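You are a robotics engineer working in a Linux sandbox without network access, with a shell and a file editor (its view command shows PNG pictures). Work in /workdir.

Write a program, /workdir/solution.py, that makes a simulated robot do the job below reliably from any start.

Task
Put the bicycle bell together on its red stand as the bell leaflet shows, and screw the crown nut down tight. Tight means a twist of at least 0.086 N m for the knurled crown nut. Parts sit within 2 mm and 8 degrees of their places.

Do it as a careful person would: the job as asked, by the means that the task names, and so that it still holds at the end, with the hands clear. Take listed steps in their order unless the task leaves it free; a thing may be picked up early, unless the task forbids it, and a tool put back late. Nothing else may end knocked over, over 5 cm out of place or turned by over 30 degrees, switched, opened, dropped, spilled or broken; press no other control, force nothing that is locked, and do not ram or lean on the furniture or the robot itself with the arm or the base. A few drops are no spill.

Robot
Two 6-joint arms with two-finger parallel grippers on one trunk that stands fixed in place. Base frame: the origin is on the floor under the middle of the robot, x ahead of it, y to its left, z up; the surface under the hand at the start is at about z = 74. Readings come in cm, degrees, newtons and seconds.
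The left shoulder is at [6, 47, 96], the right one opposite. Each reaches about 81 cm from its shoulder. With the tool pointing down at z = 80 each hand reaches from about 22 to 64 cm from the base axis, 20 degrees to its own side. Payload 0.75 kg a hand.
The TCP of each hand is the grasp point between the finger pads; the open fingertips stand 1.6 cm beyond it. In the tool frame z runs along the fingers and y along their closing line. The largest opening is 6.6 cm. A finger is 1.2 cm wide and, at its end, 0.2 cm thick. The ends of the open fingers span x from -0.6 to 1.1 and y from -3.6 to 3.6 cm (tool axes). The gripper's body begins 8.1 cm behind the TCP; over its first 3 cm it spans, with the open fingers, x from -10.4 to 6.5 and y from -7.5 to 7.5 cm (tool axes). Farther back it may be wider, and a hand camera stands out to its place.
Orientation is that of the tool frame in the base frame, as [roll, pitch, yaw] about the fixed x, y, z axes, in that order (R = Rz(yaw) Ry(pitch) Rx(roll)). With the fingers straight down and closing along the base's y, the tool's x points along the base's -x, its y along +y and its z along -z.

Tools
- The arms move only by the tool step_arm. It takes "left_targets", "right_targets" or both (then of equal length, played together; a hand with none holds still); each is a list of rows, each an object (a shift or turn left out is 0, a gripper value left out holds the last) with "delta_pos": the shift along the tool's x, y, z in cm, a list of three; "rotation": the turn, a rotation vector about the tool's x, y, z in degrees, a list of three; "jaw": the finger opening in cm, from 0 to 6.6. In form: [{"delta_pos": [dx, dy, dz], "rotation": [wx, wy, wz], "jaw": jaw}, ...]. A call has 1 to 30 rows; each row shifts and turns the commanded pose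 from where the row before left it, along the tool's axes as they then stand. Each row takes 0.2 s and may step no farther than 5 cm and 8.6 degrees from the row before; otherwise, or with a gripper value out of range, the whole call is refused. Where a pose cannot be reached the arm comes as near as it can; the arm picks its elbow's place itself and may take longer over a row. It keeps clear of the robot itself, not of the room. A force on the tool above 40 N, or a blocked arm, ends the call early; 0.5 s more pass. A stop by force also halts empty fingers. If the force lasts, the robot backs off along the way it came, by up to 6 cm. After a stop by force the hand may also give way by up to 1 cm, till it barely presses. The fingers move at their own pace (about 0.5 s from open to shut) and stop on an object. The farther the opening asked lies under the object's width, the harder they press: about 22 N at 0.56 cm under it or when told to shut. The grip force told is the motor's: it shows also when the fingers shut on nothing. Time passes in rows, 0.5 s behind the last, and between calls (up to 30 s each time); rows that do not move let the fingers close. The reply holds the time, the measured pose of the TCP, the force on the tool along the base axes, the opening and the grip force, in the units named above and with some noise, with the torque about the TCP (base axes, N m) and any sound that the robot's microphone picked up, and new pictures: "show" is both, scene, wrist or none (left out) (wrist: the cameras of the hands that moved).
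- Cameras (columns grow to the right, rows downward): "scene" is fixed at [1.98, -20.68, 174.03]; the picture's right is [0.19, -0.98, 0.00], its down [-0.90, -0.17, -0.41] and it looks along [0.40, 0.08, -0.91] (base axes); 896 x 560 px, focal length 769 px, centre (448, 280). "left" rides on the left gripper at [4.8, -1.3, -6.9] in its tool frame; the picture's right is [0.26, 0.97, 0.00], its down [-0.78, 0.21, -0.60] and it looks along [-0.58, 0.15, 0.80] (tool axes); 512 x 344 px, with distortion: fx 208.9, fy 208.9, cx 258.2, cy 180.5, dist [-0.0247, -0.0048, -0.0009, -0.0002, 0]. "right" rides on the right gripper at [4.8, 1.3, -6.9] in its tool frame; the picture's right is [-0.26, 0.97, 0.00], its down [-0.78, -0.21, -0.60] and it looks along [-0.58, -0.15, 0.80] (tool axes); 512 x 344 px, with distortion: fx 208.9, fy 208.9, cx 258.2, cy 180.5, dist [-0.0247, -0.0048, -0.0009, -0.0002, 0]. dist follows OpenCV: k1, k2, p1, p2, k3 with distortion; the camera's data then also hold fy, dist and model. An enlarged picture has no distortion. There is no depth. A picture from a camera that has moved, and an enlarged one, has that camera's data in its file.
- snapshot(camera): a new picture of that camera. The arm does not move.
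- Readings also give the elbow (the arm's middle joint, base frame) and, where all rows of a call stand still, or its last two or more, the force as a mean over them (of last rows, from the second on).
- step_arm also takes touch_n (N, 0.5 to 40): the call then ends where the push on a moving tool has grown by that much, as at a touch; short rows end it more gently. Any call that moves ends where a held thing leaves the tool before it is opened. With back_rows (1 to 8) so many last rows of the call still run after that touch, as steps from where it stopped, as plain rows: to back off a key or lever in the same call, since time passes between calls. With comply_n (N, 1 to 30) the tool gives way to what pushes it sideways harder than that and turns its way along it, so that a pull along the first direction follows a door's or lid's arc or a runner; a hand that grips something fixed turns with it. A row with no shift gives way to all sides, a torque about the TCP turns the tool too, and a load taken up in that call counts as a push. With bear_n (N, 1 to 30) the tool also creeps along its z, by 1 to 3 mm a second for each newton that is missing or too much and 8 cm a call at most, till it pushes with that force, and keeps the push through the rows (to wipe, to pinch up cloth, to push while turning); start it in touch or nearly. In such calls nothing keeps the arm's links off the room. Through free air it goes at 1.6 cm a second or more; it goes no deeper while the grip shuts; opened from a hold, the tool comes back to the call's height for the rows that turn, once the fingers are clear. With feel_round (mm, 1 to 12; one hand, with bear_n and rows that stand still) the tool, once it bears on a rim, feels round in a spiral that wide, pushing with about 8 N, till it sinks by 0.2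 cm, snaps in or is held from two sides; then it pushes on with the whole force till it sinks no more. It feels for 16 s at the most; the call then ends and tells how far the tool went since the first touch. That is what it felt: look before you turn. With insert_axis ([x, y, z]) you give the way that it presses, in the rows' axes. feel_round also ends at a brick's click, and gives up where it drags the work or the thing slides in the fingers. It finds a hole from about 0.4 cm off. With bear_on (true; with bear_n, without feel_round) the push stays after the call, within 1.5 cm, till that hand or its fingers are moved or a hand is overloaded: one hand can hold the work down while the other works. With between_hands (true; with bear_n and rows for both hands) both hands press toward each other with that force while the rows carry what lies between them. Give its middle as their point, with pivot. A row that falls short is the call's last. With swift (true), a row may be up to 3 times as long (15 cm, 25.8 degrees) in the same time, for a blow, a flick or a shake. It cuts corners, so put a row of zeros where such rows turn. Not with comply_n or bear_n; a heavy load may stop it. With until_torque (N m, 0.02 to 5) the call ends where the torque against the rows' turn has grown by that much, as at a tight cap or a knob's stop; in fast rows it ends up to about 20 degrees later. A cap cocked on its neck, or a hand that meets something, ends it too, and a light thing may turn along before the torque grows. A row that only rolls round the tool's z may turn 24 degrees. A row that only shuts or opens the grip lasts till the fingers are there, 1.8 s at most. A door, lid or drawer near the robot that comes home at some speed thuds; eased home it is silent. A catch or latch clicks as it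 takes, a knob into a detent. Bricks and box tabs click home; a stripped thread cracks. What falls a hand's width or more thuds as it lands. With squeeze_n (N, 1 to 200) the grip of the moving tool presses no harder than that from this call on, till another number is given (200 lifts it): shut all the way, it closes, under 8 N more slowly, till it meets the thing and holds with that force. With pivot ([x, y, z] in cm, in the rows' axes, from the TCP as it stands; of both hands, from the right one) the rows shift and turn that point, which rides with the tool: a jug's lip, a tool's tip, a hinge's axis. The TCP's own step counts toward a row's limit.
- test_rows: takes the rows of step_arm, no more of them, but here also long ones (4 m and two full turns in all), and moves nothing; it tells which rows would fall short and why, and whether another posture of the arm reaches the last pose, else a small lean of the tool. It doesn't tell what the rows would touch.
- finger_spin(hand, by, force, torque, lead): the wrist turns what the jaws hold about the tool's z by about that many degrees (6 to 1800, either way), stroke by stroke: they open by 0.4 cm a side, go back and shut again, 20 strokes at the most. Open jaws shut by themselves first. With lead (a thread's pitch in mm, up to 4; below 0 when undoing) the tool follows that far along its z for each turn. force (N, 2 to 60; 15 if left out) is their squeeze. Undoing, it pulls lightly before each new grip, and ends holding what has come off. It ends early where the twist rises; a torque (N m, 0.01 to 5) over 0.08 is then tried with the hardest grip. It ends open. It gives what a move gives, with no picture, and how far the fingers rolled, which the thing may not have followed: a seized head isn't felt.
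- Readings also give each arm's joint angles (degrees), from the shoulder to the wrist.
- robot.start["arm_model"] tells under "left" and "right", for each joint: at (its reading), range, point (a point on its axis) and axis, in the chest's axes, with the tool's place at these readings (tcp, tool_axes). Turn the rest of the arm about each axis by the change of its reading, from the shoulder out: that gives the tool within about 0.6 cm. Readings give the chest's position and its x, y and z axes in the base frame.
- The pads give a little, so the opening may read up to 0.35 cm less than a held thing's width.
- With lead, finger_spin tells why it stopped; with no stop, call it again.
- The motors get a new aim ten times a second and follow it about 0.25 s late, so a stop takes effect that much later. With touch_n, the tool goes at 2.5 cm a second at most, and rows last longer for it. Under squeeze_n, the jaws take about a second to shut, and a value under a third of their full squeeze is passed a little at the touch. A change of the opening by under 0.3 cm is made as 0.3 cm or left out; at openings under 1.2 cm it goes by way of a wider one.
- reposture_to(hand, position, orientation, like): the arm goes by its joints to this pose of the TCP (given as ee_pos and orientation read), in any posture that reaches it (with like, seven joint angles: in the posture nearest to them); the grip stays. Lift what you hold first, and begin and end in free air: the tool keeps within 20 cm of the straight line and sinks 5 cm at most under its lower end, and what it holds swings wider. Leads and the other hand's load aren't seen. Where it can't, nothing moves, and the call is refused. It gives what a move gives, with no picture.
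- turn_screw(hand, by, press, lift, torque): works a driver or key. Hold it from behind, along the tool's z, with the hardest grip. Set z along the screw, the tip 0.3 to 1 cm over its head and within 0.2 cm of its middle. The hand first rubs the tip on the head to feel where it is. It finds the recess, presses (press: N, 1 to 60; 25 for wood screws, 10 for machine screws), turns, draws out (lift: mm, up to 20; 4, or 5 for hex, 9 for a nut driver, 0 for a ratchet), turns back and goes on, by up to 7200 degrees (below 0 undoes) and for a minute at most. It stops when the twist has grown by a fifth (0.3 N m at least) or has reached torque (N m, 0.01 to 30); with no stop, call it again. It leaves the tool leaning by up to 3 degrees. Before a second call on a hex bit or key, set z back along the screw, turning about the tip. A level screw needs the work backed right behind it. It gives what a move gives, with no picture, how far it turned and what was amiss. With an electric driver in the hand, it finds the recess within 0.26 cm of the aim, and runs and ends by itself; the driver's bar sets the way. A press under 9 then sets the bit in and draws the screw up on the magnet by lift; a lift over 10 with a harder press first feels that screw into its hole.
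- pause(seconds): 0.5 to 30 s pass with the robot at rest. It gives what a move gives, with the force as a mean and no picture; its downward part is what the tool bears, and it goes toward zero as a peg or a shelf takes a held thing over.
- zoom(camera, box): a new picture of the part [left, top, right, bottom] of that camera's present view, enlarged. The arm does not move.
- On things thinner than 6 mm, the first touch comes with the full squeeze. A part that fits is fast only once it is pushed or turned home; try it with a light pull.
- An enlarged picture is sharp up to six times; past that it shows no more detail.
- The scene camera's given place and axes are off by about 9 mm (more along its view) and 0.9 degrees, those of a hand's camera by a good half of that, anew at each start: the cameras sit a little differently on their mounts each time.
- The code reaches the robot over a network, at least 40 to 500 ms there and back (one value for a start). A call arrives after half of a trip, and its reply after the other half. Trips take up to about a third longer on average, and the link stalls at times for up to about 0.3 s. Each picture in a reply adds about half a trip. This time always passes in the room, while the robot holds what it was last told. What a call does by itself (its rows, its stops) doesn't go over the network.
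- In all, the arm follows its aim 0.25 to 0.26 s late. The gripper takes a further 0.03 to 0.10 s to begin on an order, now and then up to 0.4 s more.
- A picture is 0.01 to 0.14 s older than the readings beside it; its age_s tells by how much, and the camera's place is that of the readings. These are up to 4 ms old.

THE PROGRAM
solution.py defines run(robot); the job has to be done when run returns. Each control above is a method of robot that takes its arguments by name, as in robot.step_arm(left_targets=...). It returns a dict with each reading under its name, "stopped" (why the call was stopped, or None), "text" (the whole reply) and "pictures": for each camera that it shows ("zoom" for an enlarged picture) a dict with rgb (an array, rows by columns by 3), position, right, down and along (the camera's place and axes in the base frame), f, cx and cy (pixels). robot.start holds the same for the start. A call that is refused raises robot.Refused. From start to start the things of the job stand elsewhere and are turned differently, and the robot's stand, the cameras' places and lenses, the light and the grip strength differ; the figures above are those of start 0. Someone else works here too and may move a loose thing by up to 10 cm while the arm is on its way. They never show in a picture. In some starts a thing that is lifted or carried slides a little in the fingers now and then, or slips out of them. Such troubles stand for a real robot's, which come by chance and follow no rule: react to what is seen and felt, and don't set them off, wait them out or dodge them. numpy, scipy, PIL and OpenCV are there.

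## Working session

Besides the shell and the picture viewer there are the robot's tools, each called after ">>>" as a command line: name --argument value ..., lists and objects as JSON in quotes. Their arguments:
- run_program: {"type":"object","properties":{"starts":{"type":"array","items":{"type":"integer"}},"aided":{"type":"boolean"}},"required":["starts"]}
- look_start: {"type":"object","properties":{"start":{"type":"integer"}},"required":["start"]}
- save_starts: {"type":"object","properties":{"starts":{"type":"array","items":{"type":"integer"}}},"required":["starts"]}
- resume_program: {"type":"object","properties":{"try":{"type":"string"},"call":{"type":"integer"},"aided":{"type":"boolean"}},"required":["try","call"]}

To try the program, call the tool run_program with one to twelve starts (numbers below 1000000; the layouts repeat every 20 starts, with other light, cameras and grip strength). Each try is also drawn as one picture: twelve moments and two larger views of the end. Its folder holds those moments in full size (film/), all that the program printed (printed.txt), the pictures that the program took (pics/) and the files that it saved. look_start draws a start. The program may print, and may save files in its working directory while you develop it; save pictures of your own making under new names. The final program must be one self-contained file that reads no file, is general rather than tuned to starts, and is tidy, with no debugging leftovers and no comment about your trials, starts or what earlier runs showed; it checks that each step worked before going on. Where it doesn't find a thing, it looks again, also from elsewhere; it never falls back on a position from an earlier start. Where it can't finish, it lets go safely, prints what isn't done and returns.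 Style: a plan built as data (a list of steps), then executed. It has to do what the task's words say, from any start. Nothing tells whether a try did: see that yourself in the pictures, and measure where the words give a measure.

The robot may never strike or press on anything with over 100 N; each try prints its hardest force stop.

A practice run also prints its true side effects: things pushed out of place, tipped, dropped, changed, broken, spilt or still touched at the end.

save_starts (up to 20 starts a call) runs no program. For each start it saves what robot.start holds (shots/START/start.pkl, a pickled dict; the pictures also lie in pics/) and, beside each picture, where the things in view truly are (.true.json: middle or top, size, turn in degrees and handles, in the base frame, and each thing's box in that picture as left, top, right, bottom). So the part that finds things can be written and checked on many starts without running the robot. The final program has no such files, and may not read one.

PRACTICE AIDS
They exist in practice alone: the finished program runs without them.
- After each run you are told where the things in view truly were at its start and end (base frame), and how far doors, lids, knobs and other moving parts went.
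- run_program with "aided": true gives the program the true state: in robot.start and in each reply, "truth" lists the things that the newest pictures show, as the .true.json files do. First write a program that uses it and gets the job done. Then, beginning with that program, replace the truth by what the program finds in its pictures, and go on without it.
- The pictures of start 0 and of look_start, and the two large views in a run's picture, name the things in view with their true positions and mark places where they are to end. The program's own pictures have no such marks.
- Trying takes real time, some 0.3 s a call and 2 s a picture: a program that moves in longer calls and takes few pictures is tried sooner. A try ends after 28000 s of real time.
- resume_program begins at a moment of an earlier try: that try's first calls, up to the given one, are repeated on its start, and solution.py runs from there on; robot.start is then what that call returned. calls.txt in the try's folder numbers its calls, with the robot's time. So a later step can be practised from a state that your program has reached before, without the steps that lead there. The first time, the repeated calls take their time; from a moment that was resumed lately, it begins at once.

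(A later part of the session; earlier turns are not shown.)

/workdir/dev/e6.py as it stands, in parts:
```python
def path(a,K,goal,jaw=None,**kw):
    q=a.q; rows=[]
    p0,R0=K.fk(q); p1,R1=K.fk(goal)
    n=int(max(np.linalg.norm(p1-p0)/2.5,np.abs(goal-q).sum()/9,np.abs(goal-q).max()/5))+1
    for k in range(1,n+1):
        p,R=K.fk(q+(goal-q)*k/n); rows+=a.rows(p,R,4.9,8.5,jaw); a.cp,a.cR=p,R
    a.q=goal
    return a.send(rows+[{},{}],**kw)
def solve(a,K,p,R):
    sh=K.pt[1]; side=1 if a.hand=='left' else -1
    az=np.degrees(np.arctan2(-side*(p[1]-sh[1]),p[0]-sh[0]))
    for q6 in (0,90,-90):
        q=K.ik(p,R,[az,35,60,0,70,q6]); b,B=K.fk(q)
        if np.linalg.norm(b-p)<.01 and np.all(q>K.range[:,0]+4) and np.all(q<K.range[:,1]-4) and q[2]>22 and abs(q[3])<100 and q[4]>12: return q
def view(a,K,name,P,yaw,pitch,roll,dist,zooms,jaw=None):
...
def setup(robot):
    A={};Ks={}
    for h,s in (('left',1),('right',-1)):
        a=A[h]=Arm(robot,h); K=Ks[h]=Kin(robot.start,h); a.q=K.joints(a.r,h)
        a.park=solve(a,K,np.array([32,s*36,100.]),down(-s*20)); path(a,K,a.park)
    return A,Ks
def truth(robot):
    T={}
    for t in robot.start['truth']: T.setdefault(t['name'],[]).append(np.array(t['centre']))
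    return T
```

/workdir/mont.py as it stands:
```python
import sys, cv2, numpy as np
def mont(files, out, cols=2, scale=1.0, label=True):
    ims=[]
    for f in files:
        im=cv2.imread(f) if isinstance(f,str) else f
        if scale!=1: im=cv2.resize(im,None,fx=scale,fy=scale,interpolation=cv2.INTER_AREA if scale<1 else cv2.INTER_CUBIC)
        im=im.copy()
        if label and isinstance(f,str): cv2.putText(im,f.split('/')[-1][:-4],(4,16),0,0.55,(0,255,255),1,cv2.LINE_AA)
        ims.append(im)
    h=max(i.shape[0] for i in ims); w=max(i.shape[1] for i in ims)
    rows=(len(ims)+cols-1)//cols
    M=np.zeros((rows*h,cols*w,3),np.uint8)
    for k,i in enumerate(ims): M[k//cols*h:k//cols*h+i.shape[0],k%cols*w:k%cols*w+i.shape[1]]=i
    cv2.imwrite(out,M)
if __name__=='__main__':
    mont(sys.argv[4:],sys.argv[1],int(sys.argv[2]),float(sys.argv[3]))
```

```bash
cd /workdir; cat dev/geo.py dev/vis.py
```

```text
import numpy as np
import cv2
from scipy.spatial import ConvexHull, cKDTree
from scipy.spatial.transform import Rotation

# Lengths are in cm and angles in degrees. A pose is a 4 x 4 matrix.

UP = np.array([0.0, 0.0, 1.0])
RNG = np.random.default_rng(0)


# ---------------------------------------------------------------- poses

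def unit(v):
    v = np.asarray(v, float)
    return v / np.maximum(np.linalg.norm(v, axis=-1, keepdims=True), 1e-12)


def turn(vector):
    return Rotation.from_rotvec(np.array(vector, float), degrees=True).as_matrix()


def turn_vector(matrix):
    return Rotation.from_matrix(matrix).as_rotvec(degrees=True)


def pose(position=(0, 0, 0), axes=None):
    result = np.eye(4)
    result[:3, 3] = position
    if axes is not None:
        result[:3, :3] = axes
    return result


def spun(yaw, position=(0, 0, 0)):
    return pose(position, turn([0, 0, yaw]))


def inverse(a):
    return pose(-a[:3, :3].T @ a[:3, 3], a[:3, :3].T)


def apply(a, points):
    return np.asarray(points, float) @ a[:3, :3].T + a[:3, 3]


def nudge(step, pivot):
    """The motion that turns by step[3:] about the pivot and then shifts by step[:3]."""
    axes = turn(step[3:])
    return pose(pivot + step[:3] - axes @ pivot, axes)


def gap(a, b, pivot):
    """The step that takes the pose b to the pose a."""
    motion = a @ inverse(b)
    return np.r_[apply(motion, pivot) - pivot, turn_vector(motion[:3, :3])]


def slant(a):
    return np.degrees(np.arccos(np.clip(a[2, 2], -1, 1)))


def heading(a):
    return np.degrees(np.arctan2(a[1, 0] - a[0, 1], a[0, 0] + a[1, 1]))


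def wrap(angle, period=360):
    return (angle + period / 2) % period - period / 2


# ---------------------------------------------------------------- meshes

class Mesh:
    """Triangles, and edges as (start, end, normal of one face, normal of the other).

    An edge's weights say how much it counts in a picture as an outline and as a crease."""

    def __init__(self, triangles, edges, weights):
        self.triangles, self.edges, self.weights = triangles, edges, weights

    def __add__(self, other):
        return Mesh(np.concatenate([self.triangles, other.triangles]), np.concatenate([self.edges, other.edges]),
                    np.concatenate([self.weights, other.weights]))

    def at(self, where):
        edges = self.edges @ where[:3, :3].T
        edges[:, :2] += where[:3, 3]
        return Mesh(apply(where, self.triangles), edges, self.weights)

    def weighted(self, factor):
        return Mesh(self.triangles, self.edges, self.weights * factor)

    def cloud(self, spacing):
        """Points spread over the surface."""
        a, b, c = self.triangles.transpose(1, 0, 2)
        area = np.cumsum(np.linalg.norm(np.cross(b - a, c - a), axis=1)) / 2
        count = int(4 * area[-1] / spacing ** 2) + 1
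        face = np.searchsorted(area, np.linspace(0, area[-1], count, endpoint=False))
        share = np.random.default_rng(0).dirichlet([1, 1, 1], count)
        points = np.concatenate([np.einsum('nk,nkd->nd', share, self.triangles[face]), a])
        return points[np.unique(np.round(points / spacing), axis=0, return_index=True)[1]]


def join(meshes):
    return sum(meshes[1:], meshes[0])


def loft(rings, crease=0.6):
    """The skin over a stack of anticlockwise rings of points."""
    a = np.asarray(rings, float)
    b = np.roll(a, -1, axis=1)
    normal = unit(np.cross(b[1:] - a[:-1], a[1:] - b[:-1]))
    edges = np.concatenate([np.stack(group, axis=2).reshape(-1, 4, 3) for group in (
        (a[1:-1], b[1:-1], normal[:-1], normal[1:]), (a[:-1], a[1:], np.roll(normal, 1, axis=1), normal))])
    bend = np.sum(edges[:, 2] * edges[:, 3], axis=1)
    real = (np.linalg.norm(edges[:, 0] - edges[:, 1], axis=1) > 1e-6) & (bend < 0.99999)
    triangles = np.concatenate([np.stack(group, axis=2).reshape(-1, 3, 3) for group in (
        (a[:-1], b[:-1], b[1:]), (a[:-1], b[1:], a[1:]))])
    sides = triangles[:, 1:] - triangles[:, :1]
    solid = np.linalg.norm(np.cross(sides[:, 0], sides[:, 1]), axis=1) > 1e-9
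    weights = np.stack([np.ones(len(edges)), crease * (bend < 0.82)], axis=1)
    return Mesh(triangles[solid], edges[real], weights[real])


def circle(count, start=0.0, end=360.0):
    angle = np.radians(np.linspace(start, end, count, endpoint=end - start < 360))
    return np.stack([np.cos(angle), np.sin(angle)], axis=1)


def lathe(profile, centre=(0, 0), count=24, crease=0.6):
    """A solid of revolution from (radius, z) pairs, which run outward below and inward above."""
    return loft([np.c_[radius * circle(count) + centre, np.full(count, z)] for radius, z in profile], crease)


def tube(inner, outer, bottom, top, centre=(0, 0), count=24):
    return lathe([(inner, bottom), (outer, bottom), (outer, top), (inner, top), (inner, bottom), (outer, bottom)],
                 centre, count)


def pin(radius, bottom, top, chamfer, centre=(0, 0)):
    return lathe([(0, bottom), (radius, bottom), (radius, top - chamfer), (radius - chamfer, top), (0, top)], centre, 20)


def prism(outline, bottom, top, crease=0.6):
    outline = np.asarray(outline, float)
    middle = np.tile(outline.mean(axis=0), (len(outline), 1))
    layers = ((middle, bottom), (outline, bottom), (outline, top), (middle, top))
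    return loft([np.c_[ring, np.full(len(ring), z)] for ring, z in layers], crease)


def box(x0, x1, y0, y1, z0, z1, crease=0.6):
    return prism([(x0, y0), (x1, y0), (x1, y1), (x0, y1)], z0, z1, crease)


def soft_box(x0, x1, y0, y1, z0, z1, radius):
    """A box with rounded edges, which show only in its outline."""
    corners = np.repeat([(x1 - radius, y1 - radius), (x0 + radius, y1 - radius),
                         (x0 + radius, y0 + radius), (x1 - radius, y0 + radius)], 3, axis=0)
    outward = np.concatenate([circle(3, start, start + 90) for start in (0, 90, 180, 270)])
    layers = [(corners + outward * radius * c, (z0 + radius if k < 3 else z1 - radius) + radius * s)
              for k, (c, s) in enumerate(np.r_[circle(3, -80, 0), circle(3, 0, 80)])]
    middle = np.tile(corners.mean(axis=0), (12, 1))
    return loft([np.c_[ring, np.full(12, z)] for ring, z in [(middle, z0), *layers, (middle, z1)]], 0)


# ---------------------------------------------------------------- pictures

class View:
    """A picture without distortion, and the pose of the camera that took it."""

    def __init__(self, picture, camera):
        self.rgb, self.camera = picture['rgb'], camera
        self.f, self.centre = picture['f'], np.array([picture['cx'], picture['cy']]) - 0.5
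        self.size = np.array(self.rgb.shape[1::-1])
        smooth = cv2.GaussianBlur(self.rgb.astype(np.float32), (0, 0), 1.0)
        self.slopes = [cv2.Sobel(smooth, cv2.CV_32F, dx, 1 - dx, scale=1 / 8) for dx in (1, 0)]

    @property
    def eye(self):
        return self.camera[:3, 3]

    def project(self, points):
        """Pixels and depths."""
        local = apply(inverse(self.camera), points)
        return self.centre + self.f * local[..., :2] / np.maximum(local[..., 2:], 0.1), local[..., 2]

    def rays(self, pixels):
        flat = (np.asarray(pixels, float) - self.centre) / self.f
        return np.concatenate([flat, np.ones_like(flat[..., :1])], axis=-1) @ self.camera[:3, :3].T

    def on_level(self, pixels, z):
        rays = self.rays(pixels)
        return self.eye + rays * (z - self.eye[2]) / rays[..., 2:]

    def inside(self, pixels, margin=3):
        return np.all((pixels >= margin) & (pixels < self.size - 1 - margin), axis=-1)

    def facing(self, mesh):
        """The mesh's triangles that face the camera, as pixels and depths."""
        t = mesh.triangles
        pixels, depth = self.project(t[np.sum(np.cross(t[:, 1] - t[:, 0], t[:, 2] - t[:, 0]) * (self.eye - t[:, 0]), 1) > 0])
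        keep = (depth.min(1) > 0.5) & np.all((pixels.max(1) > 0) & (pixels.min(1) < self.size), axis=1)
        return pixels[keep], depth[keep]

    def hidden(self, points, mesh):
        pixels, depth = self.project(points)
        corners, corner_depth = self.facing(mesh)
        low, high = corners.min(1), corners.max(1)
        u, v = pixels[:, :1], pixels[:, 1:]
        i, j = np.nonzero((u > low[:, 0]) & (u < high[:, 0]) & (v > low[:, 1]) & (v < high[:, 1]))
        spokes = corners[j] - pixels[i, None]
        a, b = np.roll(spokes, -1, axis=1), np.roll(spokes, -2, axis=1)
        share = a[..., 1] * b[..., 0] - a[..., 0] * b[..., 1]
        share /= np.maximum(share.sum(1, keepdims=True), 1e-9)
        covered = (share.min(1) >= 0) & (np.sum(share / corner_depth[j], 1) * (depth[i] - 0.04) > 1)
        return np.isin(np.arange(len(points)), i[covered])

    def mask(self, mesh):
        image = np.zeros(self.rgb.shape[:2], np.uint8)
        for corners in np.round(self.facing(mesh)[0] * 8).astype(np.int32):
            cv2.fillConvexPoly(image, corners, 1, shift=3)
        return image > 0

    def outline(self, mesh, cover=None, spacing=4.0):
        """Points on the edges that can be seen: points, normals in the picture, weights, edge numbers, shares."""
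        start, end, left, right = mesh.edges.transpose(1, 0, 2)
        sight = self.eye - (start + end) / 2
        faces = (np.sum(left * sight, 1) > 0).astype(int) + (np.sum(right * sight, 1) > 0)
        weight = np.where(faces == 1, mesh.weights[:, 0], mesh.weights[:, 1] * (faces == 2))
        (a, depth_a), (b, depth_b) = self.project(start), self.project(end)
        length = np.linalg.norm(b - a, axis=1) * (weight > 0) * (np.minimum(depth_a, depth_b) > 1)
        total = np.cumsum(length)
        marks = np.arange(spacing / 2, total[-1], spacing)
        edge = np.searchsorted(total, marks)
        share = 1 - (total[edge] - marks) / length[edge]
        points = start[edge] + (end - start)[edge] * share[:, None]
        keep = self.inside(self.project(points)[0])
        keep[keep] = ~self.hidden(points[keep], mesh if cover is None else mesh + cover)
        edge = edge[keep]
        return points[keep], unit((b - a)[edge])[:, ::-1] * (1, -1), weight[edge], edge, share[keep]

    def steps(self, points, normals, reach):
        """Where colour steps lie along each normal, in pixels from the point, and how clear they are (0 to 1)."""
        offsets = np.arange(-reach - 1, reach + 2)
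        grid = (self.project(points)[0][:, None] + offsets[:, None] * normals[:, None]).astype(np.float32)
        gx, gy = (cv2.remap(slope, grid, None, cv2.INTER_LINEAR) for slope in self.slopes)
        nx, ny = normals.T[:, :, None, None]
        across, along = np.linalg.norm(gx * nx + gy * ny, axis=2), np.linalg.norm(gy * nx - gx * ny, axis=2)
        before, here, after = across[:, :-2], across[:, 1:-1], across[:, 2:]
        peak = (here >= before) & (here > after)
        clear = np.maximum(here - 1.3 * along[:, 1:-1], 0) ** 2
        fine = np.clip((after - before) / np.maximum(2 * (2 * here - before - after), 1e-6), -0.5, 0.5)
        return offsets[1:-1] + fine, peak * clear / (clear + 25)

    def rates(self, points, normals, pivot):
        """How far each point moves along its normal, in pixels, for each part of a step about the pivot."""
        pixels, depth = self.project(points)
        inward = -np.sum(normals * (pixels - self.centre), 1) / self.f
        push = np.c_[normals, inward] @ self.camera[:3, :3].T * (self.f / depth[:, None])
        return np.c_[push, np.radians(np.cross(points - pivot, push))]


class Match:
    """Where a mesh fits the pictures, how much of its edge length is found there, and how sure that place is."""

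    def __init__(self, where, score=0.0, count=0, information=None):
        self.pose, self.score, self.count, self.information = where, score, count, information


def gather(views, mesh, cover, pivot, reach, spacing):
    """Rates, weights, step offsets and step clearness for all edge points in all views."""
    found = []
    for view in views:
        points, normals, weight = view.outline(mesh, cover(view) if callable(cover) else cover, spacing)[:3]
        if len(points):
            found.append((view.rates(points, normals, pivot), weight, *view.steps(points, normals, reach)))
    return [np.concatenate(column) for column in zip(*found)] if found else None


def search(rates, weight, clear, spread, draws=1200):
    """The step, drawn from the spread, that brings most edge points onto colour steps."""
    reach = clear.shape[1] // 2
    values, vectors = np.linalg.eigh(spread.T @ (rates.T * weight) @ rates @ spread / weight.sum())
    basis, scale = spread @ vectors, np.sqrt(np.maximum(values, 1e-9))
    rows = np.arange(len(rates)) * clear.shape[1]
    moves = (rates @ basis).T.astype(np.float32)
    best, width = np.zeros((1, len(scale))), max(scale.max() / 3.5, 1.0)
    jitter = np.ones(len(scale))
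    while True:
        span = np.arange(-int(2.5 * width), int(2.5 * width) + 1)
        padded = np.pad(clear, ((0, 0), (span[-1], span[-1])))
        table = np.max([padded[:, k:k + clear.shape[1]] * np.exp(-0.5 * (s / width) ** 2) for k, s in enumerate(span)], 0)
        table = ((table - table.mean(1, keepdims=True)) * weight[:, None]).astype(np.float32).ravel()
        trials = np.r_[best, best[RNG.integers(len(best), size=draws)] + RNG.normal(size=(draws, len(scale))) * jitter]
        cells = np.clip(trials.astype(np.float32) @ moves + reach + 0.5, 0, 2 * reach).astype(int) + rows
        merit = table[cells].sum(1) / weight.sum() - 0.002 * np.sum(trials ** 2, 1)
        best = trials[np.argsort(-merit)[:16]]
        if width <= 1.0:
            return basis @ best[0]
        jitter, width = np.minimum(0.6 * width / scale, 0.6), max(width * 0.6, 1.0)


def fit(views, mesh, guess, spread, cover=None, pivot=None, spacing=4.0):
    """Fits a mesh to pictures. The columns of spread are the likely steps about the pivot (one sigma each)."""
    pivot = guess[:3, 3].copy() if pivot is None else pivot
    spread = np.diag(spread) if np.ndim(spread) == 1 else spread
    spread = spread[:, np.any(spread != 0, axis=0)]
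    found = gather(views, mesh.at(guess), cover, pivot, 1, 3 * spacing)
    if found is None:
        return Match(guess)
    reach = int(np.clip(3 * np.sqrt(np.mean(np.sum((found[0] @ spread) ** 2, 1))) + 4, 6, 90))
    rates, weight, _, clear = gather(views, mesh.at(guess), cover, pivot, reach, 1.5 * spacing)
    amount = np.linalg.lstsq(spread, search(rates, weight, clear, spread), rcond=None)[0]
    for width in (2.0, 1.2, 0.9):
        step = spread @ amount
        found = gather(views, mesh.at(nudge(step, pivot) @ guess), cover, pivot + step[:3], 6, spacing)
        if found is None:
            return Match(guess)
        rates, weight, offsets, clear = found
        moves, base = rates @ spread, amount.copy()
        for _ in range(8):
            near = clear * np.exp(-0.5 * ((offsets - (moves @ (amount - base))[:, None]) / width) ** 2)
            total = near.sum(1)
            trust = 0.15 * weight * total / (total + 0.25)
            aim = np.sum(near * offsets, 1) / (total + 1e-9) + moves @ base
            amount = np.linalg.solve((moves.T * trust) @ moves + np.eye(len(amount)), moves.T @ (trust * aim))
    score = np.sum(weight * near.max(1)) / weight.sum()
    return Match(nudge(spread @ amount, pivot) @ guess, score, weight.sum(), (rates.T * trust) @ rates)
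```

```bash
cd /workdir; cat dev/lib0.py dev/kin.py dev/e6.py dev/e7.py; cat tools.py stand0.py cal0.py
```

```text
import numpy as np, cv2, pickle, time
from scipy.spatial.transform import Rotation as Rot
np.set_printoptions(precision=3, suppress=True, linewidth=200)
def eul(o): return Rot.from_euler('xyz', o, degrees=True).as_matrix()
def rv(v): return Rot.from_rotvec(v, degrees=True).as_matrix()
def rvec(R): return Rot.from_matrix(R).as_rotvec(degrees=True)
DOWN=np.diag([-1.,1,-1])
def down(yaw=0, pitch=0, roll=0): return rv([0,0,yaw])@rv([0,pitch,0])@rv([roll,0,0])@DOWN
class Arm:
    def __init__(s, robot, hand):
        s.robot=robot; s.hand=hand; s.r=robot.start
        s.cp,s.cR=s.pose()
    def pose(s): return np.array(s.r[s.hand+'_ee_pos']), eul(s.r[s.hand+'_orientation'])
    def rows(s,p,R,step=3.,turn=7.,jaw=None):
        d=np.asarray(p,float)-s.cp; w=rvec(s.cR.T@R)
        n=max(1,int(np.ceil(max(np.linalg.norm(d)/step,np.linalg.norm(w)/turn))))
        out=[]; Rk=s.cR
        for k in range(n):
            row={'delta_pos':(Rk.T@d/n).tolist(),'rotation':(w/n).tolist()}
            if jaw is not None: row['jaw']=jaw
            out.append(row); Rk=Rk@rv(w/n)
        return out
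    def send(s,rows,**kw):
        for i in range(0,len(rows),30):
            s.r=s.robot.step_arm(**{s.hand+'_targets':rows[i:i+30]},**kw)
            if s.r['stopped']: print('STOP',s.r['stopped'])
        return s.r
    def go(s,p,R=None,step=3.,turn=7.,jaw=None,hold=0,**kw):
        R=s.cR if R is None else R
        r=s.send(s.rows(p,R,step,turn,jaw)+[{}]*hold,**kw); s.cp=np.array(p,float); s.cR=R
        return r
    def show(s,tag=''):
        p,R=s.pose()
        print(tag,'t=%.1f'%s.r['t'],'cmd',s.cp,'err',p-s.cp,'rot',rvec(R@s.cR.T),'F',s.r[s.hand+'_contact_force'],'w',s.r[s.hand+'_width'],'q',s.r[s.hand+'_joint angles'])
def project(pic,P):
    d=np.atleast_2d(P)-pic['position']
    z=d@pic['along']
    return np.stack([pic['cx']+pic['f']*(d@pic['right'])/z, pic['cy']+pic['f']*(d@pic['down'])/z],1)
LOG=[]
def keep(name,pic,arm=None):
    cv2.imwrite(name+'.png',pic['rgb'][:,:,::-1])
    d={k:v for k,v in pic.items() if k!='rgb'}; d['name']=name
    if arm: d['reading']={k:v for k,v in arm.r.items() if k not in('pictures','text','arm_model')}; d['cmd']=(arm.cp,arm.cR)
    LOG.append(d); pickle.dump(LOG,open('log.pkl','wb'))
def zoom(arm,name,c=None,k=3.):
    c=(258,150) if c is None else c
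    w,h=256/k,172/k
    cx=float(np.clip(c[0],w,512-w)); cy=float(np.clip(c[1],h,344-h))
    r=arm.robot.zoom(camera=arm.hand,box=[cx-w,cy-h,cx+w,cy+h]); keep(name,r['pictures']['zoom'],arm); return r['pictures']['zoom']
CAM={'left':(np.array([4.8,-1.3,-6.9]),np.array([[.26,.97,0],[-.78,.21,-.6],[-.58,.15,.8]])),'right':(np.array([4.8,1.3,-6.9]),np.array([[-.26,.97,0],[-.78,-.21,-.6],[-.58,-.15,.8]]))}
def pix(arm,P):
    p,R=arm.pose(); c,A=CAM[arm.hand]
    v=A@(R.T@(np.asarray(P)-p)-c)
    return 258.2+208.9*v[0]/v[2],180.5+208.9*v[1]/v[2]
class Kin:
    def __init__(s,start,hand):
        m=start['arm_model'][hand]; use=[0,1,3,4,5,6]; o=np.array(start['chest position'])
        s.at=np.array(m['at'])[use]; s.pt=np.array(m['point'])[use]+o; s.ax=np.array(m['axis'])[use]; s.ax/=np.linalg.norm(s.ax,axis=1)[:,None]
        s.range=np.array(m['range'])[use]
        s.tcp=np.array(m['tcp'])+o; U,_,V=np.linalg.svd(np.array(m['tool_axes']).T); s.R=U@V
    def fk(s,q,jac=False):
        R=np.eye(3); t=np.zeros(3); A=[];P=[]
        for j in range(6):
            A.append(R@s.ax[j]); P.append(R@s.pt[j]+t)
            Q=rv(s.ax[j]*(q[j]-s.at[j])); t=t+R@(s.pt[j]-Q@s.pt[j]); R=R@Q
        p=R@s.tcp+t
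        if not jac: return p,R@s.R
        A=np.array(A);P=np.array(P)
        return p,R@s.R,np.vstack([np.cross(A,p-P).T*np.pi/180,A.T])
    def ik(s,p,R,q):
        q=np.array(q,float)
        for i in range(40):
            a,B,J=s.fk(q,True); e=np.r_[p-a,rvec(R@B.T)]
            d=np.linalg.solve(J.T@J+1e-6*np.eye(6),J.T@e); q+=d*min(1,15/max(np.abs(d).max(),1e-9))
            if np.abs(d).max()<1e-5: break
        return q
    def joints(s,r,hand):
        q0=np.array(r[hand+'_joint angles'])[[0,1,3,4,5,6]]; p=np.array(r[hand+'_ee_pos']); R=eul(r[hand+'_orientation'])
        a,B,J=s.fk(q0,True); W=np.array([100,100,100,30,30,30.])
        A=np.vstack([J*W[:,None],30*np.eye(6)]); b=np.r_[np.r_[p-a,rvec(R@B.T)]*W,np.zeros(6)]
        return q0+np.linalg.lstsq(A,b,rcond=None)[0]
def path(a,K,goal,jaw=None,**kw):
    q=a.q; rows=[]
    p0,R0=K.fk(q); p1,R1=K.fk(goal)
    n=int(max(np.linalg.norm(p1-p0)/2.5,np.abs(goal-q).sum()/9,np.abs(goal-q).max()/5))+1
    for k in range(1,n+1):
        p,R=K.fk(q+(goal-q)*k/n); rows+=a.rows(p,R,4.9,8.5,jaw); a.cp,a.cR=p,R
    a.q=goal
    return a.send(rows+[{},{}],**kw)
def solve(a,K,p,R):
    sh=K.pt[1]; side=1 if a.hand=='left' else -1
    az=np.degrees(np.arctan2(-side*(p[1]-sh[1]),p[0]-sh[0]))
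    for q6 in (0,90,-90):
        q=K.ik(p,R,[az,35,60,0,70,q6]); b,B=K.fk(q)
        if np.linalg.norm(b-p)<.01 and np.all(q>K.range[:,0]+4) and np.all(q<K.range[:,1]-4) and q[2]>22 and abs(q[3])<100 and q[4]>12: return q
def view(a,K,name,P,yaw,pitch,roll,dist,zooms,jaw=None):
    R=down(yaw,pitch,roll); c=CAM[a.hand][0]; ray=np.array([0,0,2.5])-c; ray/=np.linalg.norm(ray)
    p=np.array(P)-R@(c+ray*dist); q=solve(a,K,p,R)
    if q is None: print('no',name); return
    up=solve(a,K,a.cp+[0,0,max(0,92-a.cp[2])],a.cR) if a.cp[2]<90 else None
    if up is not None: path(a,K,up)
    up=solve(a,K,p+[0,0,max(0,92-p[2])],R) if p[2]<90 else None
    if up is not None: path(a,K,up)
    path(a,K,q,jaw); print(name,q)
    for k in zooms: zoom(a,name+'_%g'%k,pix(a,P),k)
def setup(robot):
    A={};Ks={}
    for h,s in (('left',1),('right',-1)):
        a=A[h]=Arm(robot,h); K=Ks[h]=Kin(robot.start,h); a.q=K.joints(a.r,h)
        a.park=solve(a,K,np.array([32,s*36,100.]),down(-s*20)); path(a,K,a.park)
    return A,Ks
def truth(robot):
    T={}
    for t in robot.start['truth']: T.setdefault(t['name'],[]).append(np.array(t['centre']))
    return T
def run(robot):
    A,Ks=setup(robot); T=truth(robot); S=T['bell stand'][0]+[0,0,2]
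    for h,s in (('left',-1),('right',1)):
        a,K=A[h],Ks[h]
        for i,(yaw,pitch,roll,d) in enumerate([(45,-15,0,17),(0,-15,15,17),(90,-15,-15,17),(135,15,-15,17),(-45,15,15,17),(45,-40,0,16),(45,0,0,25),(45,0,25,17),(45,0,-25,17),(170,25,-10,17),(-100,25,10,17),(20,-35,0,22)]):
            view(a,K,'%s%02d'%(h[0],i),S,s*yaw,pitch,s*roll,d,[1.5,4])
        path(a,K,a.park)
import pickle,sys,time,glob,os
exec(open('/workdir/dev/geo.py').read()); exec(open('/workdir/dev/vis.py').read())
np.set_printoptions(precision=3, suppress=True, linewidth=200)
from mont import mont
def loadviews(run):
    V={}
    for d in pickle.load(open(run+'/log.pkl','rb')):
        d['rgb']=cv2.imread(run+'/'+d['name']+'.png')[:,:,::-1].copy()
        U,_,W=np.linalg.svd(np.stack([d['right'],d['down'],d['along']],1))
        v=View(d,pose(d['position'],U@W)); v.d=d; v.read=v.camera.copy(); V[d['name']]=v
    return V
def overlay(v,mesh,cover=None,k=2,crop=None,text='',gain=1.):
    im=cv2.resize(np.clip(v.rgb[:,:,::-1]*gain,0,255).astype(np.uint8),None,fx=k,fy=k,interpolation=cv2.INTER_CUBIC)
    P=v.outline(mesh,cover,4./k*1.5)[0]; uv=(v.project(P)[0]+.5)*k-.5
    for p in uv: cv2.circle(im,tuple(np.round(p*4).astype(int)),3,(0,255,0),-1,cv2.LINE_AA,2)
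    if crop is not None:
        c=(uv.min(0)+uv.max(0))/2 if len(uv) else np.array(im.shape[1::-1])/2
        im=cv2.getRectSubPix(im,crop,(float(c[0]),float(c[1])))
    cv2.putText(im,text,(4,16),0,.55,(0,255,255),1,cv2.LINE_AA)
    return im
def bundle(groups,build,par,free,widths=(3,2,1.5,1,1),prior=.1,cover=None):
    """groups: [views, pose, spread]; refines shape parameters and one pose for each group"""
    par=dict(par)
    for width in widths:
        M=build(par); Ms=[build({**par,k:par[k]+1e-4}) for k in free]
        n=len(free); H=np.eye(n)/prior**2; g=np.zeros(n); blocks=[]
        for G in groups:
            views,T,spread=G[:3]; A=[];B=[];W=[];Y=[]
            for v in views:
                P,N,w,e,sh=v.outline(M.at(T),cover(v) if cover else None,3.)
                if not len(P): continue
                off,cl=v.steps(P,N,int(3*width)+2); near=cl*np.exp(-.5*(off/width)**2); tot=near.sum(1)
                R=v.rates(P,N,T[:3,3]); pt=lambda m:m.edges[e,0]*(1-sh[:,None])+m.edges[e,1]*sh[:,None]
                A.append(np.stack([np.sum(((pt(m)-pt(M))/1e-4)@T[:3,:3].T*R[:,:3],1) for m in Ms],1)); B.append(R*spread)
                W.append(w*tot/(tot+.25)); Y.append((near*off).sum(1)/(tot+1e-9))
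            A,B,W,Y=map(np.concatenate,(A,B,W,Y)); C=np.linalg.inv((B.T*W)@B+np.eye(6)); AB=(A.T*W)@B
            H+=(A.T*W)@A-AB@C@AB.T; g+=A.T@(W*Y)-AB@C@(B.T@(W*Y)); blocks.append((C,AB,B.T@(W*Y)))
        d=np.linalg.solve(H,g)
        for k,x in zip(free,d): par[k]+=x
        for G,(C,AB,b) in zip(groups,blocks): G[1]=nudge(G[2]*(C@(b-AB.T@d)),G[1][:3,3])@G[1]
    sd=np.sqrt(np.diag(np.linalg.inv(H)))
    print(', '.join('%s=%.3f(%d)'%(k,par[k],s*1000) for k,s in zip(free,sd)))
    return par
from tools import *
def stand(p):
    class q: pass
    q.__dict__; P=type('P',(),p)
    m=[soft_box(P.x0,P.x1,-P.yw,P.yw,P.b0,P.h,P.br)]
    m.append(lathe([(0,-P.bl),(P.rb,-P.bl),(P.rb,P.bl),(0,P.bl)],count=32).at(pose((0,0,P.zb),turn([90,0,0]))))
    for s in (1,-1):
        y0,y1=sorted((s*P.sy0,s*P.sy1))
        m.append(soft_box(P.sx0,P.sx1,y0,y1,P.h-.3,P.sz,P.sr)); m.append(soft_box(-P.sx1,-P.sx0,y0,y1,P.h-.3,P.sz,P.sr))
    m.append(lathe([(0,P.z0),(P.R,P.z0),(P.R,P.zp),(0,P.zp)],count=48))
    arc=circle(40,P.g0*100,P.g1*100)
    m.append(loft([np.array([[*(a*P.Ri),P.zp],[*(a*P.Ri),P.zr],[*(a*P.R),P.zr],[*(a*P.R),P.zp]]) for a in arc]))
    m.append(lathe([(0,P.zp),(P.cr,P.zp),(P.cr,P.cz),(0,P.cz)]))
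    m.append(pin(P.pr,P.cz,P.pz,P.pc)); m.append(pin(P.tr,P.pz,P.tz,P.tc))
    m.append(pin(P.Lr,P.zp,P.Lz,P.Lc,(P.Lx,P.Ly))); m.append(pin(P.Gr,P.zp,P.Gz,P.Gc,(P.Gx,P.Gy)))
    m.append(pin(P.Sr,P.Kz,P.Sz,P.Sc,(P.Sx,P.Sy))); m.append(lathe([(0,P.zp),(P.Kr,P.zp),(P.Kr,P.Kz),(0,P.Kz)],(P.Sx,P.Sy)))
    return join(m)
par=dict(x0=-5.5,x1=3.5,yw=6.5,h=1.2,br=.2,bl=6.3,rb=1.11,zb=4.2,sy0=4.2,sy1=5.7,sx0=.8,sx1=1.6,sz=4.7,sr=.2,z0=5.9,zp=6.2,zr=6.5,R=2.7,Ri=2.55,g0=-1.05,g1=1.85,
 cr=.48,cz=6.4,pr=.37,pz=8.7,pc=.05,tr=.25,tz=9.7,tc=.1,Lr=.2,Lz=7.15,Lc=.08,Lx=-1.85,Ly=-.76,Gr=.2,Gz=6.95,Gc=.08,Gx=-.12,Gy=1.52,Sr=.13,Sz=7.,Sc=.06,Sx=.72,Sy=-1.65,Kr=.33,Kz=6.4)
if __name__=='__main__':
    V=loadviews('runs/009_start13'); M=stand(par); ims=[]
    for n in ['r00','r04','r05','r10','r11','r09']:
        t=time.time()
        m=fit([V[n+'_1.5']],M,pose((39.5,.15,74.2)),np.array([.4,.4,.4,2,2,2]),pivot=np.array([39.5,.15,82]))
        print(n,m.score,m.pose[:3,3],turn_vector(m.pose[:3,:3]),time.time()-t)
        ims.append(overlay(V[n+'_1.5'],M.at(m.pose),k=2,crop=(660,560)))
    mont(ims,'pics/a.png',3)
from stand0 import *
exec(open('dev/lib0.py').read().split('class Arm')[0]); exec(open('dev/kin.py').read())
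from scipy.optimize import least_squares
par,S=pickle.load(open('stand2.pkl','rb'))
def grav(K,q):
    p,R,J=K.fk(q,True); z=R[:,2]; W=p-20*z
    A=J[3:].T; sh=K.pt[1]
    # elbow position from jacobian
    Kq=[]; Rr=np.eye(3); t=np.zeros(3)
    for j in range(6):
        Kq.append(Rr@K.pt[j]+t); Q=rv(K.ax[j]*(q[j]-K.at[j])); t=t+Rr@(K.pt[j]-Q@K.pt[j]); Rr=Rr@Q
    E=Kq[2]; masses=[(.8,(sh+E*2)/3,1),(.7,(E+W)/2,2),(.9,W+9*z,5)]
    return np.array([sum(m*9.81*.01*np.cross(c-Kq[j],[0,0,-1])@A[j] for m,c,l in masses if l>=j) for j in range(6)])
for run in ('runs/009_start13','runs/009_start3','runs/009_start18'):
  st=pickle.load(open('shots/%s/start.pkl'%run.split('start')[1],'rb')); LG={d['name']:d for d in pickle.load(open(run+'/log.pkl','rb'))}
  for h in ('left','right'):
    K=Kin(st,h); D=[]
    for r,n,T,s,sc in S:
        if r==run and n[0]==h[0] and sc>.42:
            d=LG[n]; U,_,W=np.linalg.svd(np.stack([d['right'],d['down'],d['along']],1)); cam=pose(d['position'],U@W)
            q=K.joints(d['reading'],h); tool=pose(*K.fk(q)); D.append((q,inverse(tool)@cam,pose(s)@inverse(T)@cam,np.array(s)+[0,0,7],grav(K,q),n))
    mount=D[0][1]
    def res(x,model,raw=False):
        out=[]
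        for q,m,true,c,g,n in D:
            dq=x[:6]*('o' in model)+x[12:18]*g*('g' in model)
            C=pose(*K.fk(q+dq))@nudge(x[6:12],mount[:3,3])@mount
            if 'b' in model: C=nudge(x[18:24],c)@C
            out.append(gap(true,C,c)/[.03,.03,.03,.15,.15,.15])
        if raw: return np.array(out)*[.03,.03,.03,.15,.15,.15]
        return np.r_[np.ravel(out),x/np.r_[[3]*6,[.5]*3,[1.5]*3,[1,1,1,3,3,3],1,1,1,3,3,3]]
    print(run,h,len(D),'mount sd',np.std([gap(d[1],mount,mount[:3,3]) for d in D],0))
    for model in ('o','og','ob','ogb'):
        r=least_squares(res,np.zeros(24),args=(model,),loss='soft_l1'); R=res(r.x,model,True)
        print('  ',model,'rms',np.sqrt((R**2).mean(0)).round(2),'off',r.x[:6].round(2),'mount',r.x[6:12].round(2),r.x[12:18].round(2) if 'g' in model else '',r.x[18:].round(2) if 'b' in model else '')
```

```bash
cd /workdir; python3 mont.py pics/a.png 3 0.6 runs/003_start14/p{0,1,2,3,4,5,6,7,8,9,10}.png; cat shots/0/pics/*scene.true.json | head -c 3500; ls shots/0/pics
```

```text
{"time_s": 0.0, "things": [{"name": "thumb lever", "centre": [50.6, -33.3, 74.7], "size": [5.0, 4.6, 1.5], "yaw": 52.0, "tilt": 0, "foot_top_z": [74.0, 75.5], "box": [595, 259, 604, 272]}, {"name": "return spring", "centre": [45.7, -14.9, 75.2], "size": [2.7, 0.7, 0.6], "yaw": -16.0, "tilt": 0, "foot_top_z": [74.9, 75.4], "box": [463, 284, 471, 296]}, {"name": "white gear", "centre": [35.5, 7.5, 75.9], "size": [1.7, 1.6, 0.8], "yaw": -90.0, "tilt": 0, "foot_top_z": [75.5, 76.3], "box": [287, 317, 301, 331]}, {"name": "brass pinion", "centre": [35.5, 15.0, 76.0], "size": [1.2, 1.1, 0.6], "yaw": -90.0, "tilt": 0, "foot_top_z": [75.7, 76.3], "box": [237, 309, 247, 320]}, {"name": "green rotor", "centre": [43.5, 8.5, 76.2], "size": [4.1, 1.3, 1.0], "yaw": -90.0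, "tilt": 0, "foot_top_z": [75.7, 76.7], "box": [288, 264, 318, 277]}, {"name": "striker ring", "centre": [43.8, 16.0, 75.9], "size": [1.3, 1.3, 0.4], "yaw": -90.0, "tilt": 0, "foot_top_z": [75.7, 76.1], "box": [247, 256, 257, 265]}, {"name": "striker ring", "centre": [50.6, 16.0, 75.9], "size": [1.3, 1.3, 0.4], "yaw": -90.0, "tilt": 0, "foot_top_z": [75.7, 76.1], "box": [261, 215, 270, 224]}, {"name": "chrome dome", "centre": [53.1, 0.6, 76.0], "size": [5.8, 5.8, 2.2], "yaw": -5.0, "tilt": 0, "foot_top_z": [74.9, 77.0], "box": [353, 205, 393, 242]}, {"name": "knurled crown nut", "centre": [51.4, 9.5, 75.5], "size": [1.6, 1.6, 1.2], "yaw": -136.0, "tilt": 0, "foot_top_z": [74.9, 76.1], "box": [305, 217, 317, 230]}, {"name": "bell stand", "centre": [44.0, -4.0, 79.7], "size": [13.0, 9.0, 9.7], "yaw": -90.0, "tilt": 0, "foot_top_z": [74.9, 84.6], "box": [337, 245, 441, 321]}, {"name": "bell board", "centre": [43.0, -4.0, 75.1], "size": [52.0, 26.0, 2.3], "yaw": -90.0, "tilt": 0, "foot_top_z": [74.0, 76.3], "box": [184, 186, 582, 415]}, {"name": "folded orange t-shirt", "centre": [72.5, 24.2, 77.1], "size": [21.5, 24.4, 2.1], "yaw": -89.0, "tilt": 0, "foot_top_z": [76.1, 78.1], "box": [176, 26, 328, 153]}]}000_left.json
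000_left.png
000_left.true.json
000_right.json
000_right.png
000_right.true.json
000_scene.json
000_scene.png
000_scene.true.json
```

View /workdir/pics/a.png

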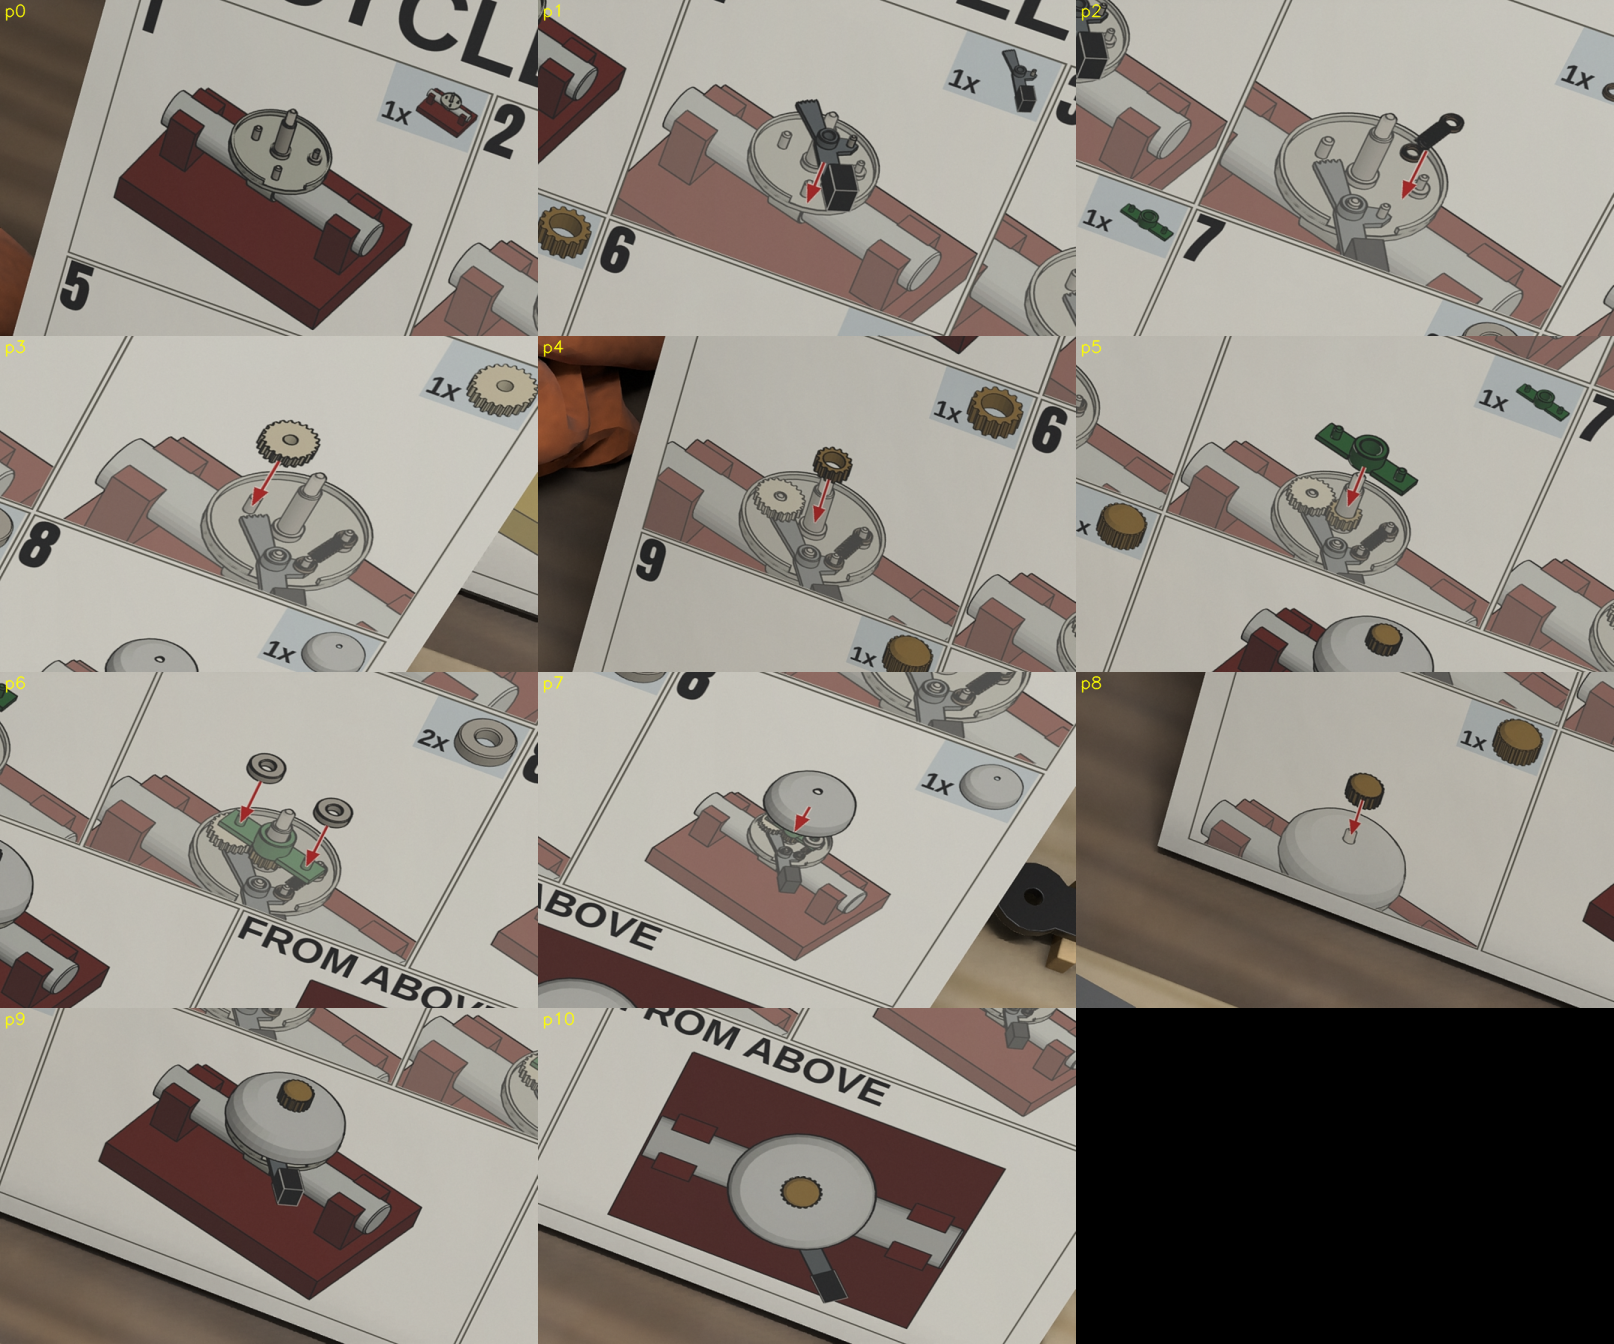

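View /workdir/start0/pics/000_scene.png

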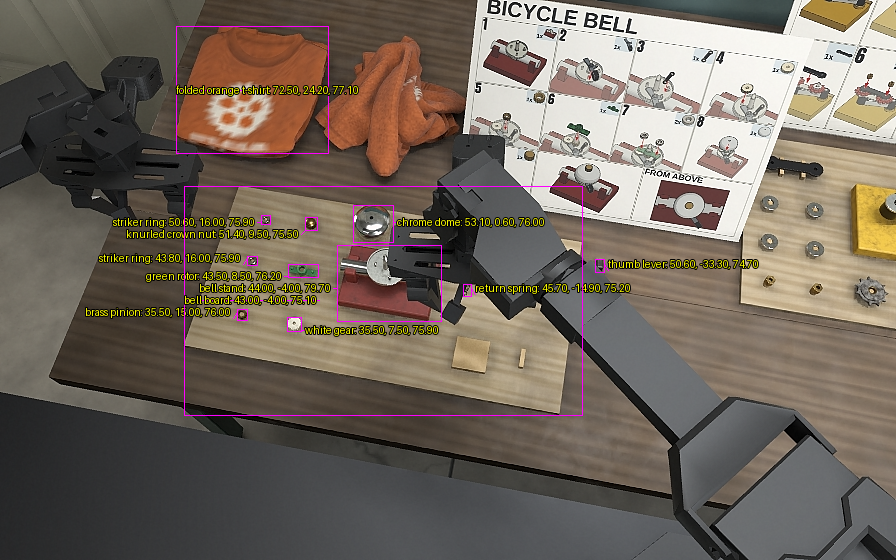

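```bash
cd /workdir; cat > dev/e8.py <<'E'
def run(robot):
    A,Ks=setup(robot); T=truth(robot)
    import json
    for t in robot.start['truth']: print(t['name'],t['centre']) if 0 else None
    names={'thumb lever':'lever','return spring':'spring','white gear':'gear','brass pinion':'pinion','green rotor':'rotor','striker ring':'ring','chrome dome':'dome','knurled crown nut':'nut'}
    # parked arms give a clear scene picture
    r=robot.step_arm(left_targets=[{}],show='scene')
    for t in r['truth']:
        if t['name'] not in T: T[t['name']]=[np.array(t['centre'])]
    for h,s in (('left',-1),('right',1)):
        a,K=A[h],Ks[h]
        for nm,short in names.items():
            if nm not in T: print('unseen',nm); continue
            P=T[nm][0]
            if (P[1]>0)!=(h=='left'): continue
            az=np.degrees(np.arctan2(P[1]-K.pt[1][1],P[0]-K.pt[1][0]))
            for i,(yaw,pitch,roll,d) in enumerate([(0,-25,0,15),(0,0,0,15),(80,-5,-20,15),(-80,-5,20,15),(170,15,0,15),(0,-20,28,16),(0,-20,-28,16)]):
                view(a,K,'%s%d'%(short,i),P,az+yaw,pitch,roll,d,[3])
        path(a,K,solve(a,K,a.cp+[0,0,8],a.cR) if solve(a,K,a.cp+[0,0,8],a.cR) is not None else a.q); path(a,K,a.park)
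E
sed -i 's/path(a,K,q,jaw); print(name,q)/path(a,K,q,jaw)/' dev/e6.py
cat dev/lib0.py dev/kin.py dev/e6.py dev/e8.py > solution.py; python3 - <<'E'
import json
for s in range(20):
    T=json.load(open(f'/workdir/shots/{s}/pics/000_scene.true.json'))['things']
    d={t['name']:t for t in T}
    print(s,*[(k.split()[-1],d[k]['centre'],d[k]['tilt']) for k in ('bell stand','thumb lever','return spring','chrome dome','knurled crown nut') if k in d])
E
```

```text
0 ('stand', [44.0, -4.0, 79.7], 0) ('lever', [50.6, -33.3, 74.7], 0) ('spring', [45.7, -14.9, 75.2], 0) ('dome', [53.1, 0.6, 76.0], 0) ('nut', [51.4, 9.5, 75.5], 0)
1 ('stand', [44.0, 1.0, 79.7], 0) ('lever', [33.0, -8.2, 75.6], 0) ('spring', [33.9, 8.1, 75.2], 0) ('dome', [44.9, -13.0, 76.0], 0) ('nut', [34.7, -16.4, 75.5], 0)
2 ('stand', [44.0, -4.0, 79.7], 0) ('lever', [47.8, -31.8, 75.3], 11) ('spring', [52.2, -23.5, 75.2], 0) ('dome', [31.5, -28.1, 75.9], 15) ('nut', [47.6, 6.4, 75.5], 0)
3 ('stand', [39.0, 6.0, 79.7], 0) ('lever', [48.8, 6.9, 75.6], 0) ('spring', [26.8, 6.9, 75.2], 0) ('dome', [38.6, -17.7, 76.0], 0) ('nut', [31.1, 0.7, 75.5], 0)
4 ('stand', [44.0, -4.0, 79.7], 0) ('lever', [54.6, -5.7, 75.6], 0) ('spring', [55.4, -13.0, 75.2], 0) ('dome', [46.7, -22.7, 76.0], 0) ('nut', [50.5, 6.4, 75.5], 0)
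5 ('stand', [49.0, 1.0, 79.7], 0) ('lever', [39.5, -28.3, 74.7], 0) ('spring', [35.1, -11.7, 75.2], 0) ('dome', [59.5, -10.1, 76.0], 0) ('nut', [40.1, -5.8, 75.5], 0)
6 ('stand', [49.0, 6.0, 79.7], 0) ('lever', [36.1, -10.0, 75.6], 0) ('spring', [36.6, 14.6, 75.2], 0) ('dome', [55.3, -26.7, 75.1], 0) ('nut', [49.2, -12.9, 75.5], 0)
7 ('stand', [39.0, 6.0, 79.7], 0) ('lever', [42.9, -19.5, 75.6], 0) ('spring', [51.6, 1.9, 74.9], 29) ('dome', [46.0, -7.4, 76.0], 0) ('nut', [49.8, -15.1, 75.5], 0)
8 ('stand', [44.0, 6.0, 79.7], 0) ('lever', [44.8, -24.6, 74.7], 0) ('spring', [39.6, -16.2, 75.2], 0) ('dome', [54.6, 6.7, 76.0], 0) ('nut', [51.2, -14.2, 75.5], 0)
9 ('stand', [44.0, -4.0, 79.7], 0) ('lever', [41.9, 15.3, 75.6], 0) ('spring', [29.2, -6.6, 74.3], 106) ('dome', [44.3, -16.4, 76.0], 0) ('nut', [28.8, -13.2, 74.6], 0)
10 ('stand', [44.0, -4.0, 79.7], 0) ('lever', [41.2, -15.7, 75.6], 0) ('spring', [31.0, -6.1, 75.2], 0) ('dome', [31.7, -34.1, 75.1], 0) ('nut', [35.9, -19.0, 76.4], 0)
11 ('stand', [44.0, -4.0, 79.7], 0) ('lever', [52.1, 10.3, 75.6], 0) ('spring', [44.3, -29.9, 75.2], 0) ('dome', [51.2, -16.2, 76.0], 0) ('nut', [31.8, -2.5, 75.5], 0)
12 ('stand', [44.0, 6.0, 79.7], 0) ('lever', [33.2, -21.3, 75.2], 23) ('spring', [32.7, -10.2, 75.2], 0) ('dome', [52.2, 20.0, 76.0], 0) ('nut', [42.1, -11.1, 75.5], 0)
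13 ('stand', [39.0, 1.0, 79.7], 0) ('lever', [33.0, -22.4, 75.6], 0) ('spring', [28.9, -0.2, 75.2], 0) ('dome', [45.6, -19.0, 76.0], 0) ('nut', [48.8, -5.0, 75.5], 0)
14 ('stand', [39.0, -9.0, 79.7], 0) ('lever', [29.9, -3.8, 75.6], 0) ('spring', [35.7, -37.2, 74.3], 0) ('dome', [45.0, -34.3, 76.0], 0) ('nut', [52.7, -12.0, 74.8], 90)
15 ('stand', [44.0, -4.0, 79.7], 0) ('lever', [49.3, 13.0, 75.6], 0) ('spring', [32.1, -20.3, 75.2], 0) ('dome', [56.3, 2.8, 75.9], 18) ('nut', [50.6, -17.0, 75.5], 0)
16 ('stand', [49.0, 1.0, 79.7], 0) ('lever', [43.5, -25.6, 75.5], 19) ('spring', [52.3, -26.1, 74.3], 0) ('dome', [36.1, 6.0, 76.0], 0) ('nut', [36.8, -16.9, 75.5], 0)
17 ('stand', [44.0, 11.0, 79.7], 0) ('lever', [47.0, -18.4, 74.5], 90) ('spring', [37.7, 1.1, 75.2], 0) ('dome', [33.1, 7.4, 76.0], 0) ('nut', [52.5, 11.4, 75.5], 0)
18 ('stand', [39.0, -9.0, 79.7], 0) ('lever', [51.2, -30.6, 75.6], 0) ('spring', [46.6, -10.7, 75.2], 0) ('dome', [27.7, -3.8, 76.0], 0)
19 ('stand', [44.0, -4.0, 79.7], 0) ('lever', [29.5, -4.8, 75.5], 24) ('spring', [53.8, -6.6, 75.2], 0) ('dome', [41.3, -21.7, 76.0], 0) ('nut', [53.9, -16.0, 75.5], 0)
```

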